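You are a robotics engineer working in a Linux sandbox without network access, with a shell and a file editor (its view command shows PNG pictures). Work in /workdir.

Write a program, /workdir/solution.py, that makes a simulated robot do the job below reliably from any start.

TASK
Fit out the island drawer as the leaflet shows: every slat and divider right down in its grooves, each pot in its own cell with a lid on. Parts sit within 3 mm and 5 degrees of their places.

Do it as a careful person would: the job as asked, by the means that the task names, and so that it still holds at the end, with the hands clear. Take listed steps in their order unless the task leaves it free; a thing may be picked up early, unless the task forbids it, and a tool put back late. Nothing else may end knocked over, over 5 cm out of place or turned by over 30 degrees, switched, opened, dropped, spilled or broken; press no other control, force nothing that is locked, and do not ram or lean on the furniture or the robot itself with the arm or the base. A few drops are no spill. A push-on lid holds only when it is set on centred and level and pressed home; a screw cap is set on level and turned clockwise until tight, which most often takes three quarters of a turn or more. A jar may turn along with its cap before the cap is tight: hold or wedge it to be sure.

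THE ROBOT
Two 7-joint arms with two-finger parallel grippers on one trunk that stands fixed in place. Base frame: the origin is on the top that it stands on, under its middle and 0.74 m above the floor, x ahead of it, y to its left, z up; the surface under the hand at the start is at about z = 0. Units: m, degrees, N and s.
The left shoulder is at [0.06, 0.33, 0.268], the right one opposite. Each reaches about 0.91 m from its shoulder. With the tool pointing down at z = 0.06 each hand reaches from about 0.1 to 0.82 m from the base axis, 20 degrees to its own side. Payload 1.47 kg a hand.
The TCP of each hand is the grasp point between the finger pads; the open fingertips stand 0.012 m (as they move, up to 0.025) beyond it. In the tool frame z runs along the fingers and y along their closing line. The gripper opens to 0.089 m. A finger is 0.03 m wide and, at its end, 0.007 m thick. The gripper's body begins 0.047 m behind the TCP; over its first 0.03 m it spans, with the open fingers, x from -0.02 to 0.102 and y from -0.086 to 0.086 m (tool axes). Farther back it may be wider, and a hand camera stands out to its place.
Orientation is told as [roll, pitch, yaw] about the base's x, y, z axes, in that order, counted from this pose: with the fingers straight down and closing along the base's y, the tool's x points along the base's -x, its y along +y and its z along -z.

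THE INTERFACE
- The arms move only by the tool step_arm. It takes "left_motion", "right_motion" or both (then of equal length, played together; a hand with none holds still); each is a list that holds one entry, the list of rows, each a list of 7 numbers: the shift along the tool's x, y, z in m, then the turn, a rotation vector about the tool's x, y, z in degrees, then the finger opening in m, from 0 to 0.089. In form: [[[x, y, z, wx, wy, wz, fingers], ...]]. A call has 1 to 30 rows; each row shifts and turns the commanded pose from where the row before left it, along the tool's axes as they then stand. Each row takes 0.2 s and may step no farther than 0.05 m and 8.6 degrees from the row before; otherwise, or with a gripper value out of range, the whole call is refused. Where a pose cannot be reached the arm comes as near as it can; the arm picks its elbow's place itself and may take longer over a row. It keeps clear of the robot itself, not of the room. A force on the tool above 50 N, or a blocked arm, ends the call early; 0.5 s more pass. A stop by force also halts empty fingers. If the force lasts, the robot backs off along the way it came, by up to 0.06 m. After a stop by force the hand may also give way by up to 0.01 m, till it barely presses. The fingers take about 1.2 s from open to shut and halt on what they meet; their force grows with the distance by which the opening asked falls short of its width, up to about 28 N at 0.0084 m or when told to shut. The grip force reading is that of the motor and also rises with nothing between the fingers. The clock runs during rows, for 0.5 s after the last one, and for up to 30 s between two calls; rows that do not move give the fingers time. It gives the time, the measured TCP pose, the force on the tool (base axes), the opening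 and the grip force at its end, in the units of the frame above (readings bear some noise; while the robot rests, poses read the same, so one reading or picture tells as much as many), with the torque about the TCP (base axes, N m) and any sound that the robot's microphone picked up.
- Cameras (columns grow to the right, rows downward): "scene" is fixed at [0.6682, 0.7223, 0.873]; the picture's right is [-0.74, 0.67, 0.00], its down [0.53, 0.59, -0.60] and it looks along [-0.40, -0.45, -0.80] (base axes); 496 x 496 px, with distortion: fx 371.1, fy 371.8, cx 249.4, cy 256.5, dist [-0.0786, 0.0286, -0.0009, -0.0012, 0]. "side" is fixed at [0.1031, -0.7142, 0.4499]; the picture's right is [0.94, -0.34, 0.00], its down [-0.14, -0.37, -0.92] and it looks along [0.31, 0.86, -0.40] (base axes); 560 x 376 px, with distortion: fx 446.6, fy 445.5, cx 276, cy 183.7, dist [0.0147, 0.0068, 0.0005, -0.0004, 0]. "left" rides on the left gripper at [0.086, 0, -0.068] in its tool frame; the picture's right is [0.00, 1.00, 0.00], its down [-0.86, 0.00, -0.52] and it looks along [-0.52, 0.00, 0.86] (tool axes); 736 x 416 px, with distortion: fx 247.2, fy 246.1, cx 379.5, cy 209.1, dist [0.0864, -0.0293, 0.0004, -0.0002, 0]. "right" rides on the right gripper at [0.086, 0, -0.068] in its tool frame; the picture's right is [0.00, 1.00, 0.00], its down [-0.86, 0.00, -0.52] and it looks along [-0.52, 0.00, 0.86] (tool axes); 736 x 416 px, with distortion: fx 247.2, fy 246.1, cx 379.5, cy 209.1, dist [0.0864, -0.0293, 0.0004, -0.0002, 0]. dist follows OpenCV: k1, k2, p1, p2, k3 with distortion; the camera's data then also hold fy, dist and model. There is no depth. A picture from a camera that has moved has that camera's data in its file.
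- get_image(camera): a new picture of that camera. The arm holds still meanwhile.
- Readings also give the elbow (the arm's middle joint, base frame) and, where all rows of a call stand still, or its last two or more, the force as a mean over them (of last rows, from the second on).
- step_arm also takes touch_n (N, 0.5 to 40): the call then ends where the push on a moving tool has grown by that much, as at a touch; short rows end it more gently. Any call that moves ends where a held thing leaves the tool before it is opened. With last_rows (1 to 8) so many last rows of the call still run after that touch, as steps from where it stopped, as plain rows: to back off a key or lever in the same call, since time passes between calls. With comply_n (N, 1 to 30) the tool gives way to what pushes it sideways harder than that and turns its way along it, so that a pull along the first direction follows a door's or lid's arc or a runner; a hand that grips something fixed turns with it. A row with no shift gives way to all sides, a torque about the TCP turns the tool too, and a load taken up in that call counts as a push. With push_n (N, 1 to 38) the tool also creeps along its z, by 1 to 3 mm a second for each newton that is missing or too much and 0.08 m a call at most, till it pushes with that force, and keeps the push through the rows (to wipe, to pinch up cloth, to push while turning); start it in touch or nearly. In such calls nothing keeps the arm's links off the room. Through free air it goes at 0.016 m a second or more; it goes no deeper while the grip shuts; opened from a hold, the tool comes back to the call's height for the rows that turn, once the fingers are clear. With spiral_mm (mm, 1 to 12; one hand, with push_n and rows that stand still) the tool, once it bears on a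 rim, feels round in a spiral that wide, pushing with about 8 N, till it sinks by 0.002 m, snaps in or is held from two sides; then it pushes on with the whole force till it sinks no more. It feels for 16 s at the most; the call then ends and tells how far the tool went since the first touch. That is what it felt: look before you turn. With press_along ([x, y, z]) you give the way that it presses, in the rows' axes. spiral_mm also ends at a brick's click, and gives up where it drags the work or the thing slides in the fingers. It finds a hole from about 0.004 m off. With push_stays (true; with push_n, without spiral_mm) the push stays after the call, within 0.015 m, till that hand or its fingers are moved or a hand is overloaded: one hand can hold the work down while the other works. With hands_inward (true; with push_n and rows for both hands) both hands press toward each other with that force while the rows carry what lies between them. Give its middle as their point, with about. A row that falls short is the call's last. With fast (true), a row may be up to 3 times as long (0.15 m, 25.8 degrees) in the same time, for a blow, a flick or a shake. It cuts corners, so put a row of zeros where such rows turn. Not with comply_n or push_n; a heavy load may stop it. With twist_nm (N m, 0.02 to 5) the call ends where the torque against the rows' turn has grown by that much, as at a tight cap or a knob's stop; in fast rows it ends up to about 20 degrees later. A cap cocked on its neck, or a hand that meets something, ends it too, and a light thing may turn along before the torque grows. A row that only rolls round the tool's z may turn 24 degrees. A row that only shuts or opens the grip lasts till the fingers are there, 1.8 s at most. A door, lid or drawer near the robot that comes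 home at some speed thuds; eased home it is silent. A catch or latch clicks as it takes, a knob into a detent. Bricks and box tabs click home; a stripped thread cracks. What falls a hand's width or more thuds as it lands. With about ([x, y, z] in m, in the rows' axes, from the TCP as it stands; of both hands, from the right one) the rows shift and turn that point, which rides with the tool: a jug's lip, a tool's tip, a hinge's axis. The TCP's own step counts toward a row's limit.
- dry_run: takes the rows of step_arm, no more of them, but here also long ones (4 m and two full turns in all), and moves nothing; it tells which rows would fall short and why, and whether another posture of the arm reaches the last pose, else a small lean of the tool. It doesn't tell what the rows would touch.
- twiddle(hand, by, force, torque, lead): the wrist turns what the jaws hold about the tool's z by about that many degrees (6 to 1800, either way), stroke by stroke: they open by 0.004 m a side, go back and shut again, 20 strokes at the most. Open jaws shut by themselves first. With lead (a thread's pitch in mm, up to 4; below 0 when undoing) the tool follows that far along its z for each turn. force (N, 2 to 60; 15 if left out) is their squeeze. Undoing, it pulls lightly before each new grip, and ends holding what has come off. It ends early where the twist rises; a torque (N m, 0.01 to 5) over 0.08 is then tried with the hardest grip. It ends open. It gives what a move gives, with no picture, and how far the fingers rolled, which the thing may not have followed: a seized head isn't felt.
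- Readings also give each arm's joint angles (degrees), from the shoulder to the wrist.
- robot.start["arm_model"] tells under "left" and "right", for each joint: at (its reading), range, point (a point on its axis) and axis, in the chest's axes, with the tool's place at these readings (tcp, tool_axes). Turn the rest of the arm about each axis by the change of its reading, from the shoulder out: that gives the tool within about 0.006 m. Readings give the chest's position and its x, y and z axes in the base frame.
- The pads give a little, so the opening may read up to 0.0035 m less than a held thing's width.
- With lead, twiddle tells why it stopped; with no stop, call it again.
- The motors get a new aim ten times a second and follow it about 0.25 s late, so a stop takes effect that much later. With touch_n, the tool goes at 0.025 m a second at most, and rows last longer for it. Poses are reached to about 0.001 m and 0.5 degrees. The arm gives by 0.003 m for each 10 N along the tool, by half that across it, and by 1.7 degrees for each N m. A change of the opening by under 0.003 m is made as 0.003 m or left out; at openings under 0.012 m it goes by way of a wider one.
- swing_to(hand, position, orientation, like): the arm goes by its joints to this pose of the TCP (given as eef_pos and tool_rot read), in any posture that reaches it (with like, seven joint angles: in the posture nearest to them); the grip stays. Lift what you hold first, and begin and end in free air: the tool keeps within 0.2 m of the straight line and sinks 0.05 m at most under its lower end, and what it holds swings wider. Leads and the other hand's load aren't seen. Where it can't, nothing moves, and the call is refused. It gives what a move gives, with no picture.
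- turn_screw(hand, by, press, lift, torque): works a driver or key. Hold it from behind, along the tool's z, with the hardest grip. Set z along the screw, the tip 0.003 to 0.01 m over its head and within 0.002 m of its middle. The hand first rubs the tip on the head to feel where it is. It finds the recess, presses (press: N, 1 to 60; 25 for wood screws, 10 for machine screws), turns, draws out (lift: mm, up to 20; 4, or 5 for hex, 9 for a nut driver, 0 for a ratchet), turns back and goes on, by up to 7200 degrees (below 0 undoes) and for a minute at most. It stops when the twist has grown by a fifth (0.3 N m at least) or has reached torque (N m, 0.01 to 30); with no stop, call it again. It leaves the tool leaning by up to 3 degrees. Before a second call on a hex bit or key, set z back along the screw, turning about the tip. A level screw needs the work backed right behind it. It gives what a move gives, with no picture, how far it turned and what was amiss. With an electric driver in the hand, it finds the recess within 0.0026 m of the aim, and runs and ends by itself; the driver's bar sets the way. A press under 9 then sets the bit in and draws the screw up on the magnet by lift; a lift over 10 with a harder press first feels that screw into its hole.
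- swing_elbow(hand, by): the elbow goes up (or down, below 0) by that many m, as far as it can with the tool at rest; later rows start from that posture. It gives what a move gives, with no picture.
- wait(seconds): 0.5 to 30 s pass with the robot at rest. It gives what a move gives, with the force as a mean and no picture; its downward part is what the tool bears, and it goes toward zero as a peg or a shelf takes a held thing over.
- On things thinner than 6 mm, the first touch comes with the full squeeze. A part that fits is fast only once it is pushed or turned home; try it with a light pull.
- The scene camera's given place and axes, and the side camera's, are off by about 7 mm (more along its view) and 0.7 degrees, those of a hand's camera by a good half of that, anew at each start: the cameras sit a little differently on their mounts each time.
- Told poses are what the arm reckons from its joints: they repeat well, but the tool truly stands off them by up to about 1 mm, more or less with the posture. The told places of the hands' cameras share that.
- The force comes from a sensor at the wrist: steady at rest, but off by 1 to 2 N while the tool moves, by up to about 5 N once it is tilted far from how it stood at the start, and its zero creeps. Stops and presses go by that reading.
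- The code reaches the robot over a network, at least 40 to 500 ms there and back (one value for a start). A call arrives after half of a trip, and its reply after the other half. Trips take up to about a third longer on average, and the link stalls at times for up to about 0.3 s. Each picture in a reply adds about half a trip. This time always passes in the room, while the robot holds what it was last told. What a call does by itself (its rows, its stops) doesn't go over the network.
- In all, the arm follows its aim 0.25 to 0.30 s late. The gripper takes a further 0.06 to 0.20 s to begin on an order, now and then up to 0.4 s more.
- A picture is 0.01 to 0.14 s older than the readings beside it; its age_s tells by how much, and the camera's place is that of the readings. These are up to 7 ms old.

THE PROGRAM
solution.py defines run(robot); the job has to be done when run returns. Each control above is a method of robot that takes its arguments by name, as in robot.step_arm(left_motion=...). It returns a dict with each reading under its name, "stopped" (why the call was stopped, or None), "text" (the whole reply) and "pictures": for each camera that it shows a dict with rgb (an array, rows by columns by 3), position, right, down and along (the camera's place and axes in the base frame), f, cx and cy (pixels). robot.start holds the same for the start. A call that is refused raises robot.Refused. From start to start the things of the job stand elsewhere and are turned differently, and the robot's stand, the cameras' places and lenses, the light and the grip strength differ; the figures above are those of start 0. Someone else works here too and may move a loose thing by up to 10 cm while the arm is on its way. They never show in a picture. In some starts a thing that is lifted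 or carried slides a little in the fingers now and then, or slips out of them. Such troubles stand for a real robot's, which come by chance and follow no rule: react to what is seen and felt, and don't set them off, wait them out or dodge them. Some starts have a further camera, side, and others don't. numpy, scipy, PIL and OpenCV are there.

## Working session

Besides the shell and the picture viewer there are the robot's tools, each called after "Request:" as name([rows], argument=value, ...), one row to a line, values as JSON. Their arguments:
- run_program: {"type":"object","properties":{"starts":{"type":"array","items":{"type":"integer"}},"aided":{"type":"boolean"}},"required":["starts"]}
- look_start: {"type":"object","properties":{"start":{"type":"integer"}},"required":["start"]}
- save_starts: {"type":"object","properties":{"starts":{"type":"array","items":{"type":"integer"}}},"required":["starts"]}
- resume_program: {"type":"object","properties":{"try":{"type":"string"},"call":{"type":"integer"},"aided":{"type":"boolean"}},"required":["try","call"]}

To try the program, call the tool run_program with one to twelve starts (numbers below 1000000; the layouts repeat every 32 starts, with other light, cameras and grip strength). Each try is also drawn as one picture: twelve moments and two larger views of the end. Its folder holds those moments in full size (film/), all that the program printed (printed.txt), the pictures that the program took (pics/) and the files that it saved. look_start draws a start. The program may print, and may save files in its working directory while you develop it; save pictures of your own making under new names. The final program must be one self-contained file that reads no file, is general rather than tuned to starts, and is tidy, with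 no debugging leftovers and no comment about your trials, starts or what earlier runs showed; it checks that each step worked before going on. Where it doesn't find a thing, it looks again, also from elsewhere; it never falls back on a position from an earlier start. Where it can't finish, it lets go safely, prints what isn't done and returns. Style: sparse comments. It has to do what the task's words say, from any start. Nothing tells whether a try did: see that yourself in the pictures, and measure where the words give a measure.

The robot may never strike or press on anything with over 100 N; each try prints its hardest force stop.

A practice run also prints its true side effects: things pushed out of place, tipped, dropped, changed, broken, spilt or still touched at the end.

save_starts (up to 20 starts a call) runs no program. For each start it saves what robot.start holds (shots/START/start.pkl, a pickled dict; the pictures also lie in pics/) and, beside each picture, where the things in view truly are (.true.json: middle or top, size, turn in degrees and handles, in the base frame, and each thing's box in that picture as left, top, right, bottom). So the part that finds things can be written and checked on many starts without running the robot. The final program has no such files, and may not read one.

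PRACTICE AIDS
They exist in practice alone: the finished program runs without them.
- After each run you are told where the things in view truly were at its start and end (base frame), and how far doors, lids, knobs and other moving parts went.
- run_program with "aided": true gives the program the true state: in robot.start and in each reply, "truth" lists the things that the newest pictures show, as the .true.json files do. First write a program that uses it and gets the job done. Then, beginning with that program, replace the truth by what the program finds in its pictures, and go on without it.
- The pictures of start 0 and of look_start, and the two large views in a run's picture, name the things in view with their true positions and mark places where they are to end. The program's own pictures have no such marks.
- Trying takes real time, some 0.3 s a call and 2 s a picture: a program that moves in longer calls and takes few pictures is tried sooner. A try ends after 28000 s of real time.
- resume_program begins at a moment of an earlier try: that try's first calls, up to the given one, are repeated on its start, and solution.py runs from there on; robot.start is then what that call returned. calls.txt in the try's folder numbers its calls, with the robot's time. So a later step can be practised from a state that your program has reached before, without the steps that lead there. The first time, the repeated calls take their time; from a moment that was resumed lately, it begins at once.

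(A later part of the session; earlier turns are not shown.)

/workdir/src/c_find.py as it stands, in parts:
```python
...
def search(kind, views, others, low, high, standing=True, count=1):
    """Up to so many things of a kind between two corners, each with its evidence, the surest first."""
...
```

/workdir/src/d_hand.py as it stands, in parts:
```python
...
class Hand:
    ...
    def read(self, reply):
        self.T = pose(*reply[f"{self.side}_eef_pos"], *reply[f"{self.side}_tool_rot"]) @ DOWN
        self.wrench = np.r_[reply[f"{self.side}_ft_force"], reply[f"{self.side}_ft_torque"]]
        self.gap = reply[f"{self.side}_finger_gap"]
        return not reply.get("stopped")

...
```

Request:
run_program(starts=[3,4,5,8,9,22,23,31], aided=true)

```text
start 3: the program ran to its end; ended at 1048 s after 601 calls; force stops 0; side effects: none; picture: runs/011_start3/film.png
truly, at the start (base frame, m): cross slat middle [0.332, 0.577, 0.025], turned 0.0 degrees; grooved slat middle [0.33, 0.485, 0.025], turned 0.0 degrees; grooved slat middle [0.33, 0.531, 0.025], turned -180.0 degrees; grooved slat middle [0.378, 0.618, 0.024], turned 6.0 degrees; walnut divider middle [0.21, 0.015, 0.024], turned 0.0 degrees; walnut divider middle [0.21, -0.027, 0.024], turned 0.0 degrees; walnut divider middle [0.21, -0.069, 0.024], turned 0.0 degrees; walnut divider middle [0.21, -0.111, 0.024], turned 0.0 degrees; walnut divider middle [0.21, -0.153, 0.024], turned 0.0 degrees; blue spice pot middle [0.402, -0.11, 0.027], turned -87.0 degrees; oak pot lid middle [0.278, -0.212, 0.013], turned 7.0 degrees; white spice pot middle [0.314, 0.005, 0.027], turned -80.0 degrees; oak pot lid middle [0.54, -0.218, 0.013], turned -100.0 degrees; red spice pot middle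 [0.393, -0.015, 0.027], turned -80.0 degrees; oak pot lid middle [0.476, -0.002, 0.013], turned -98.0 degrees; yellow spice pot middle [0.308, -0.087, 0.027], turned -101.0 degrees
truly, at the end (base frame, m): cross slat middle [0.383, 0.25, 0.031], turned -90.0 degrees; grooved slat middle [0.32, 0.25, 0.031], turned 0.0 degrees; grooved slat middle [0.32, 0.332, 0.031], turned 0.0 degrees; grooved slat middle [0.321, 0.168, 0.031], turned 0.0 degrees; walnut divider middle [0.232, 0.373, 0.03], turned 90.0 degrees; walnut divider middle [0.232, 0.128, 0.03], turned -90.0 degrees; walnut divider middle [0.33, 0.128, 0.03], turned 90.0 degrees; walnut divider middle [0.33, 0.374, 0.03], turned -90.0 degrees; walnut divider middle [0.281, 0.209, 0.03], turned 90.0 degrees; blue spice pot middle [0.423, 0.373, 0.037], turned -88.0 degrees; oak pot lid middle [0.423, 0.373, 0.07], turned 8.0 degrees; white spice pot middle [0.424, 0.292, 0.037], turned -80.0 degrees; oak pot lid middle [0.423, 0.127, 0.07], turned -101.0 degrees; red spice pot middle [0.423, 0.208, 0.037], turned 9.0 degrees; oak pot lid middle [0.424, 0.208, 0.07], turned -99.0 degrees; yellow spice pot middle [0.422, 0.127, 0.037], turned -102.0 degrees

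start 4: the program ran to its end; ended at 943 s after 460 calls; force stops 0; side effects: none; picture: runs/011_start4/film.png
truly, at the start (base frame, m): cross slat middle [0.332, 0.577, 0.025], turned 0.0 degrees; grooved slat middle [0.33, 0.485, 0.025], turned 0.0 degrees; grooved slat middle [0.33, 0.531, 0.025], turned -180.0 degrees; grooved slat middle [0.33, 0.623, 0.025], turned 0.0 degrees; walnut divider middle [0.21, 0.015, 0.024], turned 0.0 degrees; walnut divider middle [0.21, -0.027, 0.024], turned 0.0 degrees; walnut divider middle [0.21, -0.069, 0.024], turned 0.0 degrees; walnut divider middle [0.21, -0.111, 0.024], turned 0.0 degrees; walnut divider middle [0.21, -0.153, 0.024], turned 0.0 degrees; blue spice pot middle [0.473, -0.074, 0.027], turned -108.0 degrees; oak pot lid middle [0.373, -0.272, 0.013], turned -28.0 degrees; white spice pot middle [0.297, -0.009, 0.027], turned -89.0 degrees; oak pot lid middle [0.371, -0.185, 0.013], turned 176.0 degrees; red spice pot middle [0.374, 0.005, 0.027], turned -73.0 degrees; oak pot lid middle [0.523, 0.019, 0.013], turned 156.0 degrees; yellow spice pot middle [0.3, -0.105, 0.027], turned -97.0 degrees
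truly, at the end (base frame, m): cross slat middle [0.382, 0.25, 0.031], turned -90.0 degrees; grooved slat middle [0.319, 0.25, 0.031], turned 0.0 degrees; grooved slat middle [0.32, 0.332, 0.031], turned 0.0 degrees; grooved slat middle [0.319, 0.168, 0.031], turned 0.0 degrees; walnut divider middle [0.231, 0.374, 0.049], turned 90.0 degrees; walnut divider middle [0.21, -0.027, 0.024], turned 0.0 degrees; walnut divider middle [0.21, -0.069, 0.024], turned 0.0 degrees; walnut divider middle [0.21, -0.111, 0.024], turned 0.0 degrees; walnut divider middle [0.21, -0.153, 0.024], turned 0.0 degrees; blue spice pot middle [0.473, -0.074, 0.027], turned -108.0 degrees; oak pot lid middle [0.373, -0.272, 0.013], turned -28.0 degrees; white spice pot middle [0.297, -0.009, 0.027], turned -89.0 degrees; oak pot lid middle [0.371, -0.185, 0.013], turned 176.0 degrees; red spice pot middle [0.374, 0.005, 0.027], turned -73.0 degrees; oak pot lid middle [0.523, 0.019, 0.013], turned 156.0 degrees; yellow spice pot middle [0.3, -0.105, 0.027], turned -97.0 degrees

start 5: the program ran to its end; ended at 1178 s after 604 calls; force stops 0; side effects: none; picture: runs/011_start5/film.png
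truly, at the start (base frame, m): cross slat middle [0.332, 0.577, 0.025], turned 0.0 degrees; grooved slat middle [0.33, 0.485, 0.025], turned 0.0 degrees; grooved slat middle [0.33, 0.531, 0.025], turned -180.0 degrees; grooved slat middle [0.33, 0.623, 0.025], turned 0.0 degrees; walnut divider middle [0.21, 0.015, 0.024], turned 0.0 degrees; walnut divider middle [0.21, -0.027, 0.024], turned 0.0 degrees; walnut divider middle [0.21, -0.069, 0.024], turned 0.0 degrees; walnut divider middle [0.21, -0.111, 0.024], turned 0.0 degrees; walnut divider middle [0.21, -0.153, 0.024], turned 0.0 degrees; blue spice pot middle [0.465, -0.093, 0.027], turned -119.0 degrees; oak pot lid middle [0.283, -0.223, 0.013], turned 117.0 degrees; white spice pot middle [0.294, 0.008, 0.027], turned -82.0 degrees; oak pot lid middle [0.458, -0.181, 0.013], turned -86.0 degrees; red spice pot middle [0.396, 0.022, 0.027], turned 95.0 degrees; oak pot lid middle [0.511, 0.017, 0.013], turned -100.0 degrees; yellow spice pot middle [0.349, -0.076, 0.027], turned -71.0 degrees
truly, at the end (base frame, m): cross slat middle [0.383, 0.251, 0.031], turned 90.0 degrees; grooved slat middle [0.32, 0.251, 0.031], turned 0.0 degrees; grooved slat middle [0.32, 0.333, 0.031], turned 0.0 degrees; grooved slat middle [0.32, 0.168, 0.031], turned 0.0 degrees; walnut divider middle [0.33, 0.375, 0.03], turned -90.0 degrees; walnut divider middle [0.33, 0.128, 0.03], turned -90.0 degrees; walnut divider middle [0.232, 0.128, 0.03], turned -90.0 degrees; walnut divider middle [0.232, 0.374, 0.03], turned 90.0 degrees; walnut divider middle [0.281, 0.209, 0.03], turned 90.0 degrees; blue spice pot middle [0.422, 0.374, 0.037], turned -121.0 degrees; oak pot lid middle [0.424, 0.291, 0.07], turned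 117.0 degrees; white spice pot middle [0.423, 0.291, 0.037], turned -173.0 degrees; oak pot lid middle [0.426, 0.209, 0.07], turned -86.0 degrees; red spice pot middle [0.424, 0.209, 0.037], turned 93.0 degrees; oak pot lid middle [0.424, 0.128, 0.07], turned -103.0 degrees; yellow spice pot middle [0.423, 0.128, 0.037], turned -73.0 degrees

start 8: the program ran to its end; ended at 1302 s after 630 calls; force stops 0; side effects: none; picture: runs/011_start8/film.png
truly, at the start (base frame, m): cross slat middle [0.293, 0.577, 0.025], turned 0.0 degrees; grooved slat middle [0.33, 0.485, 0.025], turned 0.0 degrees; grooved slat middle [0.33, 0.531, 0.025], turned -180.0 degrees; grooved slat middle [0.33, 0.623, 0.025], turned 0.0 degrees; walnut divider middle [0.21, 0.015, 0.024], turned 0.0 degrees; walnut divider middle [0.21, -0.027, 0.024], turned 0.0 degrees; walnut divider middle [0.21, -0.069, 0.024], turned 0.0 degrees; walnut divider middle [0.21, -0.111, 0.024], turned 0.0 degrees; walnut divider middle [0.21, -0.153, 0.024], turned 0.0 degrees; blue spice pot middle [0.395, -0.069, 0.027], turned -78.0 degrees; oak pot lid middle [0.308, -0.213, 0.013], turned -91.0 degrees; white spice pot middle [0.31, 0.003, 0.027], turned -70.0 degrees; oak pot lid middle [0.401, -0.179, 0.013], turned -104.0 degrees; red spice pot middle [0.395, 0.007, 0.027], turned -93.0 degrees; oak pot lid middle [0.48, -0.005, 0.013], turned -94.0 degrees; yellow spice pot middle [0.303, -0.076, 0.027], turned -86.0 degrees
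truly, at the end (base frame, m): cross slat middle [0.384, 0.251, 0.031], turned 90.0 degrees; grooved slat middle [0.32, 0.25, 0.031], turned 0.0 degrees; grooved slat middle [0.32, 0.332, 0.031], turned 0.0 degrees; grooved slat middle [0.32, 0.169, 0.031], turned 0.0 degrees; walnut divider middle [0.233, 0.374, 0.03], turned 90.0 degrees; walnut divider middle [0.33, 0.128, 0.03], turned -90.0 degrees; walnut divider middle [0.21, -0.069, 0.024], turned 0.0 degrees; walnut divider middle [0.232, 0.128, 0.03], turned -90.0 degrees; walnut divider middle [0.281, 0.21, 0.03], turned -90.0 degrees; blue spice pot middle [0.423, 0.373, 0.037], turned -77.0 degrees; oak pot lid middle [0.424, 0.292, 0.07], turned -91.0 degrees; white spice pot middle [0.423, 0.291, 0.037], turned 110.0 degrees; oak pot lid middle [0.422, 0.209, 0.07], turned -104.0 degrees; red spice pot middle [0.422, 0.209, 0.037], turned -93.0 degrees; oak pot lid middle [0.424, 0.373, 0.07], turned -94.0 degrees; yellow spice pot middle [0.423, 0.127, 0.037], turned -89.0 degrees

start 9: the program ran to its end; ended at 1427 s after 705 calls; force stops 0; side effects: none; picture: runs/011_start9/film.png
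truly, at the start (base frame, m): cross slat middle [0.327, 0.577, 0.025], turned 1.0 degrees; grooved slat middle [0.26, 0.486, 0.024], turned -179.0 degrees; grooved slat middle [0.33, 0.531, 0.025], turned -180.0 degrees; grooved slat middle [0.33, 0.623, 0.025], turned 0.0 degrees; walnut divider middle [0.21, 0.015, 0.024], turned 0.0 degrees; walnut divider middle [0.21, -0.027, 0.024], turned 0.0 degrees; walnut divider middle [0.21, -0.069, 0.024], turned 0.0 degrees; walnut divider middle [0.21, -0.111, 0.024], turned 0.0 degrees; walnut divider middle [0.21, -0.153, 0.024], turned 0.0 degrees; blue spice pot middle [0.405, -0.122, 0.027], turned -72.0 degrees; oak pot lid middle [0.327, -0.228, 0.013], turned -160.0 degrees; white spice pot middle [0.304, -0.01, 0.027], turned -90.0 degrees; oak pot lid middle [0.426, -0.208, 0.013], turned 88.0 degrees; red spice pot middle [0.384, 0.023, 0.027], turned -97.0 degrees; oak pot lid middle [0.523, 0.038, 0.013], turned -72.0 degrees; yellow spice pot middle [0.319, -0.114, 0.027], turned -118.0 degrees
truly, at the end (base frame, m): cross slat middle [0.383, 0.25, 0.031], turned -90.0 degrees; grooved slat middle [0.321, 0.25, 0.031], turned 0.0 degrees; grooved slat middle [0.32, 0.332, 0.031], turned 0.0 degrees; grooved slat middle [0.321, 0.168, 0.031], turned 0.0 degrees; walnut divider middle [0.233, 0.374, 0.03], turned 90.0 degrees; walnut divider middle [0.331, 0.126, 0.03], turned 90.0 degrees; walnut divider middle [0.281, 0.208, 0.03], turned 90.0 degrees; walnut divider middle [0.331, 0.374, 0.03], turned 90.0 degrees; walnut divider middle [0.233, 0.126, 0.03], turned -90.0 degrees; blue spice pot middle [0.425, 0.372, 0.037], turned -71.0 degrees; oak pot lid middle [0.424, 0.292, 0.07], turned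 -72.0 degrees; white spice pot middle [0.424, 0.291, 0.037], turned -3.0 degrees; oak pot lid middle [0.427, 0.128, 0.07], turned 88.0 degrees; red spice pot middle [0.426, 0.209, 0.037], turned -97.0 degrees; oak pot lid middle [0.424, 0.126, 0.096], turned -75.0 degrees; yellow spice pot middle [0.426, 0.128, 0.037], turned -118.0 degrees

start 22: the program ran to its end; ended at 1877 s after 855 calls; force stops 0; side effects: none; picture: runs/011_start22/film.png
truly, at the start (base frame, m): cross slat middle [0.382, 0.577, 0.025], turned 0.0 degrees; grooved slat middle [0.301, 0.449, 0.021], turned -178.0 degrees; grooved slat middle [0.38, 0.531, 0.025], turned -180.0 degrees; grooved slat middle [0.364, 0.721, 0.021], turned -177.0 degrees; walnut divider middle [0.26, 0.015, 0.024], turned 0.0 degrees; walnut divider middle [0.26, -0.027, 0.024], turned 0.0 degrees; walnut divider middle [0.26, -0.069, 0.024], turned 0.0 degrees; walnut divider middle [0.26, -0.111, 0.024], turned 0.0 degrees; walnut divider middle [0.26, -0.153, 0.024], turned 0.0 degrees; blue spice pot middle [0.457, -0.102, 0.027], turned -80.0 degrees; oak pot lid middle [0.476, -0.177, 0.013], turned -91.0 degrees; white spice pot middle [0.364, 0.011, 0.027], turned -101.0 degrees; oak pot lid middle [0.288, -0.297, 0.013], turned 24.0 degrees; red spice pot middle [0.446, 0.003, 0.027], turned -114.0 degrees; oak pot lid middle [0.585, 0.004, 0.013], turned -59.0 degrees; yellow spice pot middle [0.356, -0.076, 0.027], turned -91.0 degrees
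truly, at the end (base frame, m): cross slat middle [0.433, 0.251, 0.031], turned 90.0 degrees; grooved slat middle [0.369, 0.332, 0.031], turned 0.0 degrees; grooved slat middle [0.37, 0.25, 0.031], turned 0.0 degrees; grooved slat middle [0.369, 0.169, 0.031], turned 0.0 degrees; walnut divider middle [0.282, 0.128, 0.03], turned 90.0 degrees; walnut divider middle [0.379, 0.128, 0.03], turned 90.0 degrees; walnut divider middle [0.331, 0.209, 0.03], turned 90.0 degrees; walnut divider middle [0.26, -0.111, 0.024], turned 0.0 degrees; walnut divider middle [0.26, -0.153, 0.024], turned 0.0 degrees; blue spice pot middle [0.473, 0.375, 0.037], turned -79.0 degrees; oak pot lid middle [0.473, 0.292, 0.07], turned -1.0 degrees; white spice pot middle [0.473, 0.291, 0.037], turned -101.0 degrees; oak pot lid middle [0.471, 0.127, 0.07], turned 26.0 degrees; red spice pot middle [0.474, 0.209, 0.037], turned -23.0 degrees; oak pot lid middle [0.473, 0.375, 0.07], turned 32.0 degrees; yellow spice pot middle [0.471, 0.128, 0.037], turned -89.0 degrees

start 23: the program ran to its end; ended at 471 s after 265 calls; force stops 0; side effects: none; picture: runs/011_start23/film.png
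truly, at the start (base frame, m): cross slat middle [0.332, 0.577, 0.025], turned 0.0 degrees; grooved slat middle [0.231, 0.446, 0.021], turned 3.0 degrees; grooved slat middle [0.33, 0.531, 0.025], turned -180.0 degrees; grooved slat middle [0.33, 0.623, 0.025], turned 0.0 degrees; walnut divider middle [0.21, 0.015, 0.024], turned 0.0 degrees; walnut divider middle [0.21, -0.027, 0.024], turned 0.0 degrees; walnut divider middle [0.21, -0.069, 0.024], turned 0.0 degrees; walnut divider middle [0.21, -0.111, 0.024], turned 0.0 degrees; walnut divider middle [0.21, -0.153, 0.024], turned 0.0 degrees; blue spice pot middle [0.401, -0.125, 0.027], turned -126.0 degrees; oak pot lid middle [0.276, -0.215, 0.013], turned -44.0 degrees; white spice pot middle [0.316, -0.002, 0.027], turned 2.0 degrees; oak pot lid middle [0.541, -0.241, 0.013], turned -43.0 degrees; red spice pot middle [0.395, -0.005, 0.027], turned -91.0 degrees; oak pot lid middle [0.521, -0.005, 0.013], turned -97.0 degrees; yellow spice pot middle [0.298, -0.079, 0.027], turned -98.0 degrees
truly, at the end (base frame, m): cross slat middle [0.383, 0.25, 0.031], turned 90.0 degrees; grooved slat middle [0.231, 0.446, 0.021], turned 3.0 degrees; grooved slat middle [0.319, 0.251, 0.031], turned 0.0 degrees; grooved slat middle [0.32, 0.168, 0.031], turned 0.0 degrees; walnut divider middle [0.21, 0.015, 0.024], turned 0.0 degrees; walnut divider middle [0.21, -0.027, 0.024], turned 0.0 degrees; walnut divider middle [0.21, -0.069, 0.024], turned 0.0 degrees; walnut divider middle [0.21, -0.111, 0.024], turned 0.0 degrees; walnut divider middle [0.21, -0.153, 0.024], turned 0.0 degrees; blue spice pot middle [0.401, -0.125, 0.027], turned -126.0 degrees; oak pot lid middle [0.276, -0.215, 0.013], turned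 -44.0 degrees; white spice pot middle [0.316, -0.002, 0.027], turned 2.0 degrees; oak pot lid middle [0.541, -0.241, 0.013], turned -43.0 degrees; red spice pot middle [0.395, -0.005, 0.027], turned -91.0 degrees; oak pot lid middle [0.521, -0.005, 0.013], turned -97.0 degrees; yellow spice pot middle [0.298, -0.079, 0.027], turned -98.0 degrees

start 31: the program ran to its end; ended at 1181 s after 606 calls; force stops 0; side effects: none; picture: runs/011_start31/film.png
truly, at the start (base frame, m): cross slat middle [0.332, 0.577, 0.025], turned 0.0 degrees; grooved slat middle [0.33, 0.485, 0.025], turned 0.0 degrees; grooved slat middle [0.33, 0.531, 0.025], turned -180.0 degrees; grooved slat middle [0.33, 0.623, 0.025], turned 0.0 degrees; walnut divider middle [0.21, 0.015, 0.024], turned 0.0 degrees; walnut divider middle [0.21, -0.027, 0.024], turned 0.0 degrees; walnut divider middle [0.21, -0.069, 0.024], turned 0.0 degrees; walnut divider middle [0.21, -0.111, 0.024], turned 0.0 degrees; walnut divider middle [0.21, -0.153, 0.024], turned 0.0 degrees; blue spice pot middle [0.39, -0.109, 0.027], turned -103.0 degrees; oak pot lid middle [0.282, -0.217, 0.013], turned 39.0 degrees; white spice pot middle [0.303, 0.003, 0.027], turned -86.0 degrees; oak pot lid middle [0.4, -0.226, 0.013], turned -87.0 degrees; red spice pot middle [0.379, -0.029, 0.027], turned 82.0 degrees; oak pot lid middle [0.533, 0.097, 0.013], turned -83.0 degrees; yellow spice pot middle [0.3, -0.084, 0.027], turned -86.0 degrees
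truly, at the end (base frame, m): cross slat middle [0.383, 0.251, 0.031], turned 90.0 degrees; grooved slat middle [0.32, 0.251, 0.031], turned 0.0 degrees; grooved slat middle [0.321, 0.332, 0.031], turned 0.0 degrees; grooved slat middle [0.32, 0.169, 0.031], turned 0.0 degrees; walnut divider middle [0.33, 0.373, 0.03], turned 90.0 degrees; walnut divider middle [0.232, 0.374, 0.03], turned 90.0 degrees; walnut divider middle [0.21, -0.069, 0.024], turned 0.0 degrees; walnut divider middle [0.33, 0.127, 0.03], turned -90.0 degrees; walnut divider middle [0.233, 0.128, 0.03], turned 90.0 degrees; blue spice pot middle [0.424, 0.374, 0.037], turned -103.0 degrees; oak pot lid middle [0.426, 0.21, 0.07], turned 43.0 degrees; white spice pot middle [0.422, 0.291, 0.037], turned -87.0 degrees; oak pot lid middle [0.423, 0.129, 0.07], turned -87.0 degrees; red spice pot middle [0.425, 0.21, 0.037], turned 85.0 degrees; oak pot lid middle [0.423, 0.291, 0.07], turned -84.0 degrees; yellow spice pot middle [0.423, 0.129, 0.037], turned -86.0 degrees
```

```bash
cd /workdir; cat > sum.py <<'E'
import sys,glob,re
for d in sorted(glob.glob(f'runs/{sys.argv[1]}_*'),key=lambda d:int(d.split('start')[1])):
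    L=open(d+'/log.txt').read().split('\n');out=[];cur=''
    for i,l in enumerate(L):
        w=l.split()
        if len(w)<2: continue
        if w[1]=='==': cur=w[2]
        if w[1] in('SETBACK','REFUSED','STOP','SOUND','RESTAGE','HANDOVER'): out.append(f'{w[0]}#{cur} '+' '.join(w[2:] if w[1] in('SETBACK','STOP') else w[1:])[:(95 if 'slipped' in l else 45)])
        if w[1]=='placed' and w[2]=='False': out.append(f'{w[0]}#{cur} '+' '.join(w[1:]))
        if w[1]=='inhand':
            v=[float(x) for x in re.search(r'\[(.*?)\]',l)[1].split()]
            if abs(v[2])>2.2 or abs(v[4])>1 or abs(v[0])>1.5 or float(w[2])<.55: out.append(f'{w[0]}#{cur} slid {w[2]} {v[0]},{v[2]},{v[4]} '+' '.join(re.findall(r'true\[.*?\]',l)))
        if w[1]=='END': out.append((L[i-2][:70]+' ' if 'CRASH' in ''.join(L) else 'OK ')+' '.join(w[2:]))
    print(d[9:],f"works {sum(' work ' in l for l in L)}:",' | '.join(o for o in out if 'held thing' not in o))
E
python3 sum.py 011
```

```text
start3 works 0: OK clock 1048 real 984 cpu 65
start4 works 16: 184#3 it slipped out of the fingers [329.0 530.4 98.8 -179.9 0 -179.9] true[0.1 0.6 -52.4] | 269#4 placed False [1.23 0.08 1.54 -0.5 0.05 -0.24] | 282#4 slid 0.91 0.01,-2.49,-0.03 true[-0.3 3.4 2] | 340#4 slid 0.42 -0.02,-2.44,-0.02 true[0.8 3.1 10.2] | 374#4 placed False [-0.08 -0.35 3.97 -0.05 -0.39 -0.23] | 387#4 slid 0.44 -0.02,-1.79,-0.02 true[1 2.1 17.4] | 414#4 placed False [-0.74 0.12 5.9 -0.05 -0.31 0.06] | 460#4 placed False [1.15 0.11 2.53 0.06 -0.01 0.04] | <run_path>.Setback: not filled clock 942.7 real 903 cpu 41
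start5 works 4: OK clock 1178 real 1110 cpu 65
start8 works 1: 220#4 slid 0.97 0.11,-10.3,-0.01 true[-0.1 -0.1 10.8] | 472#12 the fingers missed it [303.5 -76.4 111.3 179. | 556#14 slid 0.46 -0.23,-0.2,-0.52 true[0.8 0.4 0.5] | 585#15 slid 0.46 0.53,-0.5,0.54 true[-0.5 0.6 0.7] | 614#16 slid 0.5 0.51,-1.29,0.52 true[-1.5 83.0 -53.7] | OK clock 1302 real 1185 cpu 70
start9 works 0: 574#15 placed False [2.44 0.05 0.76 -0.2 -0.87 0.17] | 633#16 placed False [1.12 1.47 0.36 0.08 -0.06 -0.13] | OK clock 1426 real 1420 cpu 71
start22 works 37: 111#0 slid 0.43 0.14,-3.77,0.29 true[-1.3 -0.3 6] | 140#0 slid 0.49 -1.95,7.13,0.93 true[0.1 2.2 -4.7] | 191#0 placed False [0.8 0.83 22.5 0.44 -8.05 -179.7] | 337#3 slid 0.64 -0.02,4.96,-0.37 true[-1.4 0.4 -4.6] | 365#3 slid 0.53 2.73,4.0,-2.2 true[-4 0.1 -3.6] | 795#15 placed False [0.51 2.64 0.61 0.27 -0.61 -0.24] | OK clock 1876 real 1887 cpu 76
start23 works 0: 82#0 slid 0.82 -0.52,-2.41,1.18 true[0.3 0.4 2.7] | 182#3 the fingers met something [251.0 446.9 91.9 1 | 205#3 the fingers met something [269.7 447.3 91.6 1 | 228#3 the fingers met something [250.1 446.6 91.3 1 | 251#3 the fingers met something [246.2 445.9 101.6  | <run_path>.Setback: not filled clock 470.7 real 423 cpu 41
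start31 works 3: 220#4 slid 0.94 0.19,-4.52,-0.01 true[0.1 -0.1 6.7] | 324#7 slid 0.5 0.03,-0.94,-0.03 true[-0.3 1.8 0.6] | OK clock 1181 real 1119 cpu 62
```

```bash
cd /workdir && wc -l src/*.py *.py && cat src/a_model.py
```

```text
   244 src/a_model.py
   183 src/b_view.py
   162 src/c_find.py
   168 src/d_hand.py
   116 src/e_grip.py
   321 src/f_job.py
    30 base.py
    11 build.py
    89 dbg.py
    51 dev.py
    79 fit0.py
    29 fit1.py
    53 fit2.py
    12 geo.py
    28 kin.py
    14 mont.py
  1284 solution.py
    14 sum.py
    27 t1.py
    19 t10.py
     4 t2.py
    16 t3.py
    13 t4.py
     7 t5.py
     9 t6.py
    10 t7.py
    17 t8.py
    12 t9.py
    17 tab.py
    11 tab2.py
    13 x1.py
  3063 total
"""Fits out the island drawer: cross slat, grooved slats, dividers, pots and lids.

The hand cameras are calibrated on the drawer. Parts are found by colour and measured by fitting
their edges, then fed into their places by touch. Lengths are in m; poses are 4 x 4 matrices.
"""
import itertools
from collections import namedtuple
from functools import cache

import cv2
import numpy as np
from numpy.linalg import inv, norm
from scipy.spatial.transform import Rotation

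# ---------------------------------------------------------------- geometry

X, Y, Z = np.eye(3)


def frame(turn=np.eye(3), position=(0, 0, 0)):
    T = np.eye(4)
    T[:3, :3], T[:3, 3] = turn, position
    return T


def pose(x=0.0, y=0.0, z=0.0, roll=0.0, pitch=0.0, yaw=0.0):
    return frame(Rotation.from_euler("xyz", [roll, pitch, yaw], degrees=True).as_matrix(), (x, y, z))


def from_twist(v):
    return frame(Rotation.from_rotvec(v[3:]).as_matrix(), v[:3])


def to_twist(T):
    return np.r_[T[:3, 3], Rotation.from_matrix(T[:3, :3]).as_rotvec()]


def apply(T, points):
    return np.asarray(points) @ T[:3, :3].T + T[:3, 3]


def shifted(T, by):
    return frame(T[:3, :3], T[:3, 3] + by)


def heading(T):
    return np.degrees(np.arctan2(T[1, 0], T[0, 0]))


def tilt(T):
    return np.degrees(np.arccos(np.clip(T[2, 2], -1, 1)))


def unit(v):
    return v / (norm(v, axis=-1, keepdims=True) + 1e-12)


def spread(mm, degrees):
    """Standard deviations of a pose along and about its own axes."""
    return np.r_[np.ones(3) * mm / 1000, np.radians(np.ones(3) * degrees)]


def lattice(low, high, step):
    axes = [np.linspace(a, b, max(2, int(np.ceil((b - a) / step)) + 1)) for a, b in zip(low, high)]
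    return np.stack(np.meshgrid(*axes, indexing="ij"), -1).reshape(-1, 3)


def circle(count):
    a = np.arange(count) * 2 * np.pi / count
    return np.c_[np.cos(a), np.sin(a), np.zeros(count)]


class Shape:
    """A union of boxes (low, high) or of coaxial discs (radius, foot, top), with samples of its edges."""

    def __init__(self, boxes=(), discs=(), mouth=None, step=0.002):
        self.boxes = np.array(boxes, float).reshape(-1, 2, 3)
        self.discs = np.array(discs, float).reshape(-1, 3)
        self.round = len(self.discs) > 0
        bounds = np.array([*self.boxes, *([(-r, -r, a), (r, r, b)] for r, a, b in self.discs)])
        self.low, self.high = bounds[:, 0].min(0), bounds[:, 1].max(0)
        self.radius = norm(np.maximum(-self.low, self.high))
        edges = np.concatenate([*self.box_edges(step), *self.disc_edges(step)], axis=1)
        point, _, a, b = edges
        filled = sum(self.distance(point + 5e-5 * (s * a + t * b)) < 0 for s in (-1, 1) for t in (-1, 1))
        edges = edges[:, (filled == 1) | (filled == 3)]
        if mouth:
            edges = np.concatenate([edges, self.ring(mouth, self.high[2], 1, step)], axis=1)
            edges[2, -int(2 * np.pi * mouth / step):] = Z
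        self.points, self.tangents, self.normals = edges[0], edges[1], edges[2:]
        inner = lattice(self.low + 1e-4, self.high - 1e-4, 2 * step)
        self.filling = inner[self.distance(inner) < 0]

    def box_edges(self, step):
        for (low, high), axis, s, t in itertools.product(self.boxes, range(3), (-1, 1), (-1, 1)):
            along, a, b = np.roll(np.eye(3), -axis, 0)
            count = max(1, int((high - low)[axis] / step))
            share = (np.arange(count)[:, None] + 0.5) / count * along + (s > 0) * a + (t > 0) * b
            yield np.array(np.broadcast_arrays(low + share * (high - low), along, s * a, t * b))

    def disc_edges(self, step):
        for radius, foot, top in self.discs:
            yield self.ring(radius, foot, -1, step)
            yield self.ring(radius, top, 1, step)

    @staticmethod
    def ring(radius, height, facing, step):
        out = circle(int(2 * np.pi * radius / step))
        return np.array(np.broadcast_arrays(radius * out + height * Z, np.cross(Z, out), out, facing * Z))

    def distance(self, points):
        if self.round:
            r, foot, top = self.discs.T
            z = points[:, 2:]
            beyond = np.stack([norm(points[:, :2], axis=1)[:, None] - r, np.maximum(foot - z, z - top)], -1)
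        else:
            beyond = np.maximum(self.boxes[:, 0] - points[:, None], points[:, None] - self.boxes[:, 1])
        return (norm(np.maximum(beyond, 0), axis=2) + np.minimum(beyond.max(2), 0)).min(1)

    def hides(self, points, eye):
        """Tells for each point whether the shape lies between it and the eye."""
        ray = unit(eye - points)
        ray[np.abs(ray) < 1e-9] = 1e-9
        a, b = (self.low - points) / ray, (self.high - points) / ray
        result = np.maximum(a, b).min(1) > np.maximum(np.minimum(a, b).max(1), 0)
        points, ray = points[result], ray[result]
        if self.round:
            r, foot, top = self.discs.T
            square = (ray[:, :2] ** 2).sum(1, keepdims=True)
            middle = -(points * ray)[:, :2].sum(1, keepdims=True) / square
            half = np.sqrt(np.maximum(middle**2 + (r**2 - (points[:, :2] ** 2).sum(1, keepdims=True)) / square, 0))
            a = np.stack([middle - half, (foot - points[:, 2:]) / ray[:, 2:]], -1)
            b = np.stack([middle + half, (top - points[:, 2:]) / ray[:, 2:]], -1)
        else:
            a, b = ((self.boxes[:, k] - points[:, None]) / ray[:, None] for k in (0, 1))
        enter, leave = np.minimum(a, b).max(2), np.maximum(a, b).min(2)
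        result[result] = ((leave > np.maximum(enter, 0) + 1e-4) & (enter < norm(eye - points, axis=1)[:, None])).any(1)
        return result

    def outline(self, eye):
        """Points and tangents of the edges, with the flanks of discs as seen from the eye."""
        points, tangents = [self.points], [self.tangents]
        for (r, foot, top), side in itertools.product(self.discs, (-1, 1)):
            if norm(eye[:2]) > 1.2 * r:
                a = np.arctan2(eye[1], eye[0]) + side * np.arccos(r / norm(eye[:2]))
                heights = np.arange(foot + 0.001, top, 0.002)[:, None]
                points.append((r + 1e-5) * np.array([np.cos(a), np.sin(a), 0]) + heights * Z)
                tangents.append(np.ones_like(heights) * Z)
        return np.vstack(points), np.vstack(tangents)


class Body:
    def __init__(self, name, shape, colour, T=None):
        self.name, self.shape, self.colour, self.T = name, shape, colour, T

    def at(self, T):
        return Body(self.name, self.shape, self.colour, T)

    def distance(self, points, within=0.03):
        """Signed distances, capped at a value beyond which they don't matter."""
        local = apply(inv(self.T), points)
        near = ((local > self.shape.low - within) & (local < self.shape.high + within)).all(1)
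        result = np.full(len(local), within)
        result[near] = np.minimum(self.shape.distance(local[near]), within)
        return result

    def hides(self, points, eye):
        back = inv(self.T)
        return self.shape.hides(apply(back, points), apply(back, eye))


# ---------------------------------------------------------------- the kit
# In the drawer's frame x runs from the taped front to the back and y to the left.

INSIDE = (0.135, 0.158)
WALL, RIM, FLOOR = 0.013, 0.0555, 0.0097
PITCH = 0.082
CROSS_X = 0.063
DIVIDER_XS = (-0.088, -0.039, 0.010)
CELL_X = 0.102
WIDE_GROOVE, NARROW_GROOVE, GROOVE_DEPTH = 0.0134, 0.0074, 0.004


def bar(length, section, cuts=()):
    """Boxes of a bar along x; a section is (y0, z0, y1, z1) and a cut is (x, width, what is left)."""
    pieces, x = [], -length / 2
    for middle, width, left in cuts:
        pieces += [(x, middle - width / 2, section), (middle - width / 2, middle + width / 2, left)]
        x = middle + width / 2
    return np.array([[(a, *s[:2]), (b, *s[2:])] for a, b, s in [*pieces, (x, length / 2, section)]])


def drawer_boxes():
    def wall(length, inside, grooves):
        left = (inside + GROOVE_DEPTH, 0, inside + WALL, RIM)
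        return bar(length, (inside, 0, inside + WALL, RIM), [(*groove, left) for groove in grooves])

    side = wall(2 * INSIDE[0], INSIDE[1], [*((x, NARROW_GROOVE) for x in DIVIDER_XS), (CROSS_X, WIDE_GROOVE)])
    end = wall(2 * (INSIDE[1] + WALL), INSIDE[0], [(k * PITCH, WIDE_GROOVE) for k in (-1, 0, 1)])[:, :, [1, 0, 2]]
    bottom = [[(-INSIDE[0], -INSIDE[1], 0), (*INSIDE, FLOOR)]]
    return np.sort(np.concatenate([side, side * (1, -1, 1), end, end * (-1, 1, 1), bottom]), axis=1)


SLAT_SECTION = (-0.006, -0.021, 0.006, 0.021)
DRAWER = Shape(drawer_boxes(), step=0.004)
DRAWER.filling = DRAWER.filling[DRAWER.filling[:, 2] > RIM - 0.01]
CROSS = Shape(bar(0.323, SLAT_SECTION, [(k * PITCH, 0.0155, (-0.006, -0.021, 0.006, 0)) for k in (-1, 0, 1)]))
SLAT = Shape(bar(0.277, SLAT_SECTION, [*((x, NARROW_GROOVE, (-0.0025, -0.021, 0.0025, 0.021)) for x in DIVIDER_XS),
                                       (CROSS_X, WIDE_GROOVE, (-0.006, 0, 0.006, 0.021))]))
DIVIDER = Shape(bar(0.075, (-0.003, -0.02, 0.003, 0.02)), step=0.0015)
POT = Shape(discs=[(0.027, -0.027, 0.027)], mouth=0.0235)
POT.filling = POT.filling[norm(POT.filling[:, :2], axis=1) > 0.021]
LID = Shape(discs=[(0.022, -0.013, -0.006), (0.0267, -0.006, -0.002), (0.0072, -0.002, 0.012)], step=0.0015)

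# The leaflet's plan: columns count from the left and grooves from the front.
DIVIDER_PLAN = ((0, 0), (0, 2), (2, 1), (3, 0), (3, 2))
POT_PLAN = ("blue", "white", "red", "yellow")


def column_y(column):
    return (1.5 - column) * PITCH


# ---------------------------------------------------------------- the gripper, in the tool's frame

DOWN = frame(np.diag([-1.0, 1.0, -1.0]))
MOUNT = pose(0.0865, 0, -0.0672, pitch=-31.15) @ pose(yaw=90)
OPEN = 0.089


def fingertip(gap):
    """How far the fingertips stand beyond the TCP at this opening."""
    return np.interp(gap, (0, 0.012, 0.03, 0.054, 0.07, OPEN), (0.025, 0.0254, 0.025, 0.0224, 0.019, 0.0126))


def gripper_boxes(gap):
    y, tip = gap / 2, fingertip(gap)
    finger = np.array([[(-0.015, y, tip - 0.055), (0.015, y + 0.007, tip)],
                       [(-0.015, y, tip - 0.055), (0.015, y + 0.012, tip - 0.0185)],
                       [(-0.017, y - 0.002, tip - 0.06), (0.017, y + 0.019, tip - 0.04)],
                       [(-0.02, y / 2, -0.05), (0.02, y + 0.036, tip - 0.052)]])
    housing = [[(-0.04, -0.08, -0.15), (0.04, 0.08, -0.047)], [(0.04, -0.025, -0.11), (0.112, 0.025, -0.047)],
               [(-0.05, -0.05, -0.3), (0.05, 0.05, -0.15)]]
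    return np.sort(np.concatenate([finger, finger * (1, -1, 1), housing]), axis=1)
```

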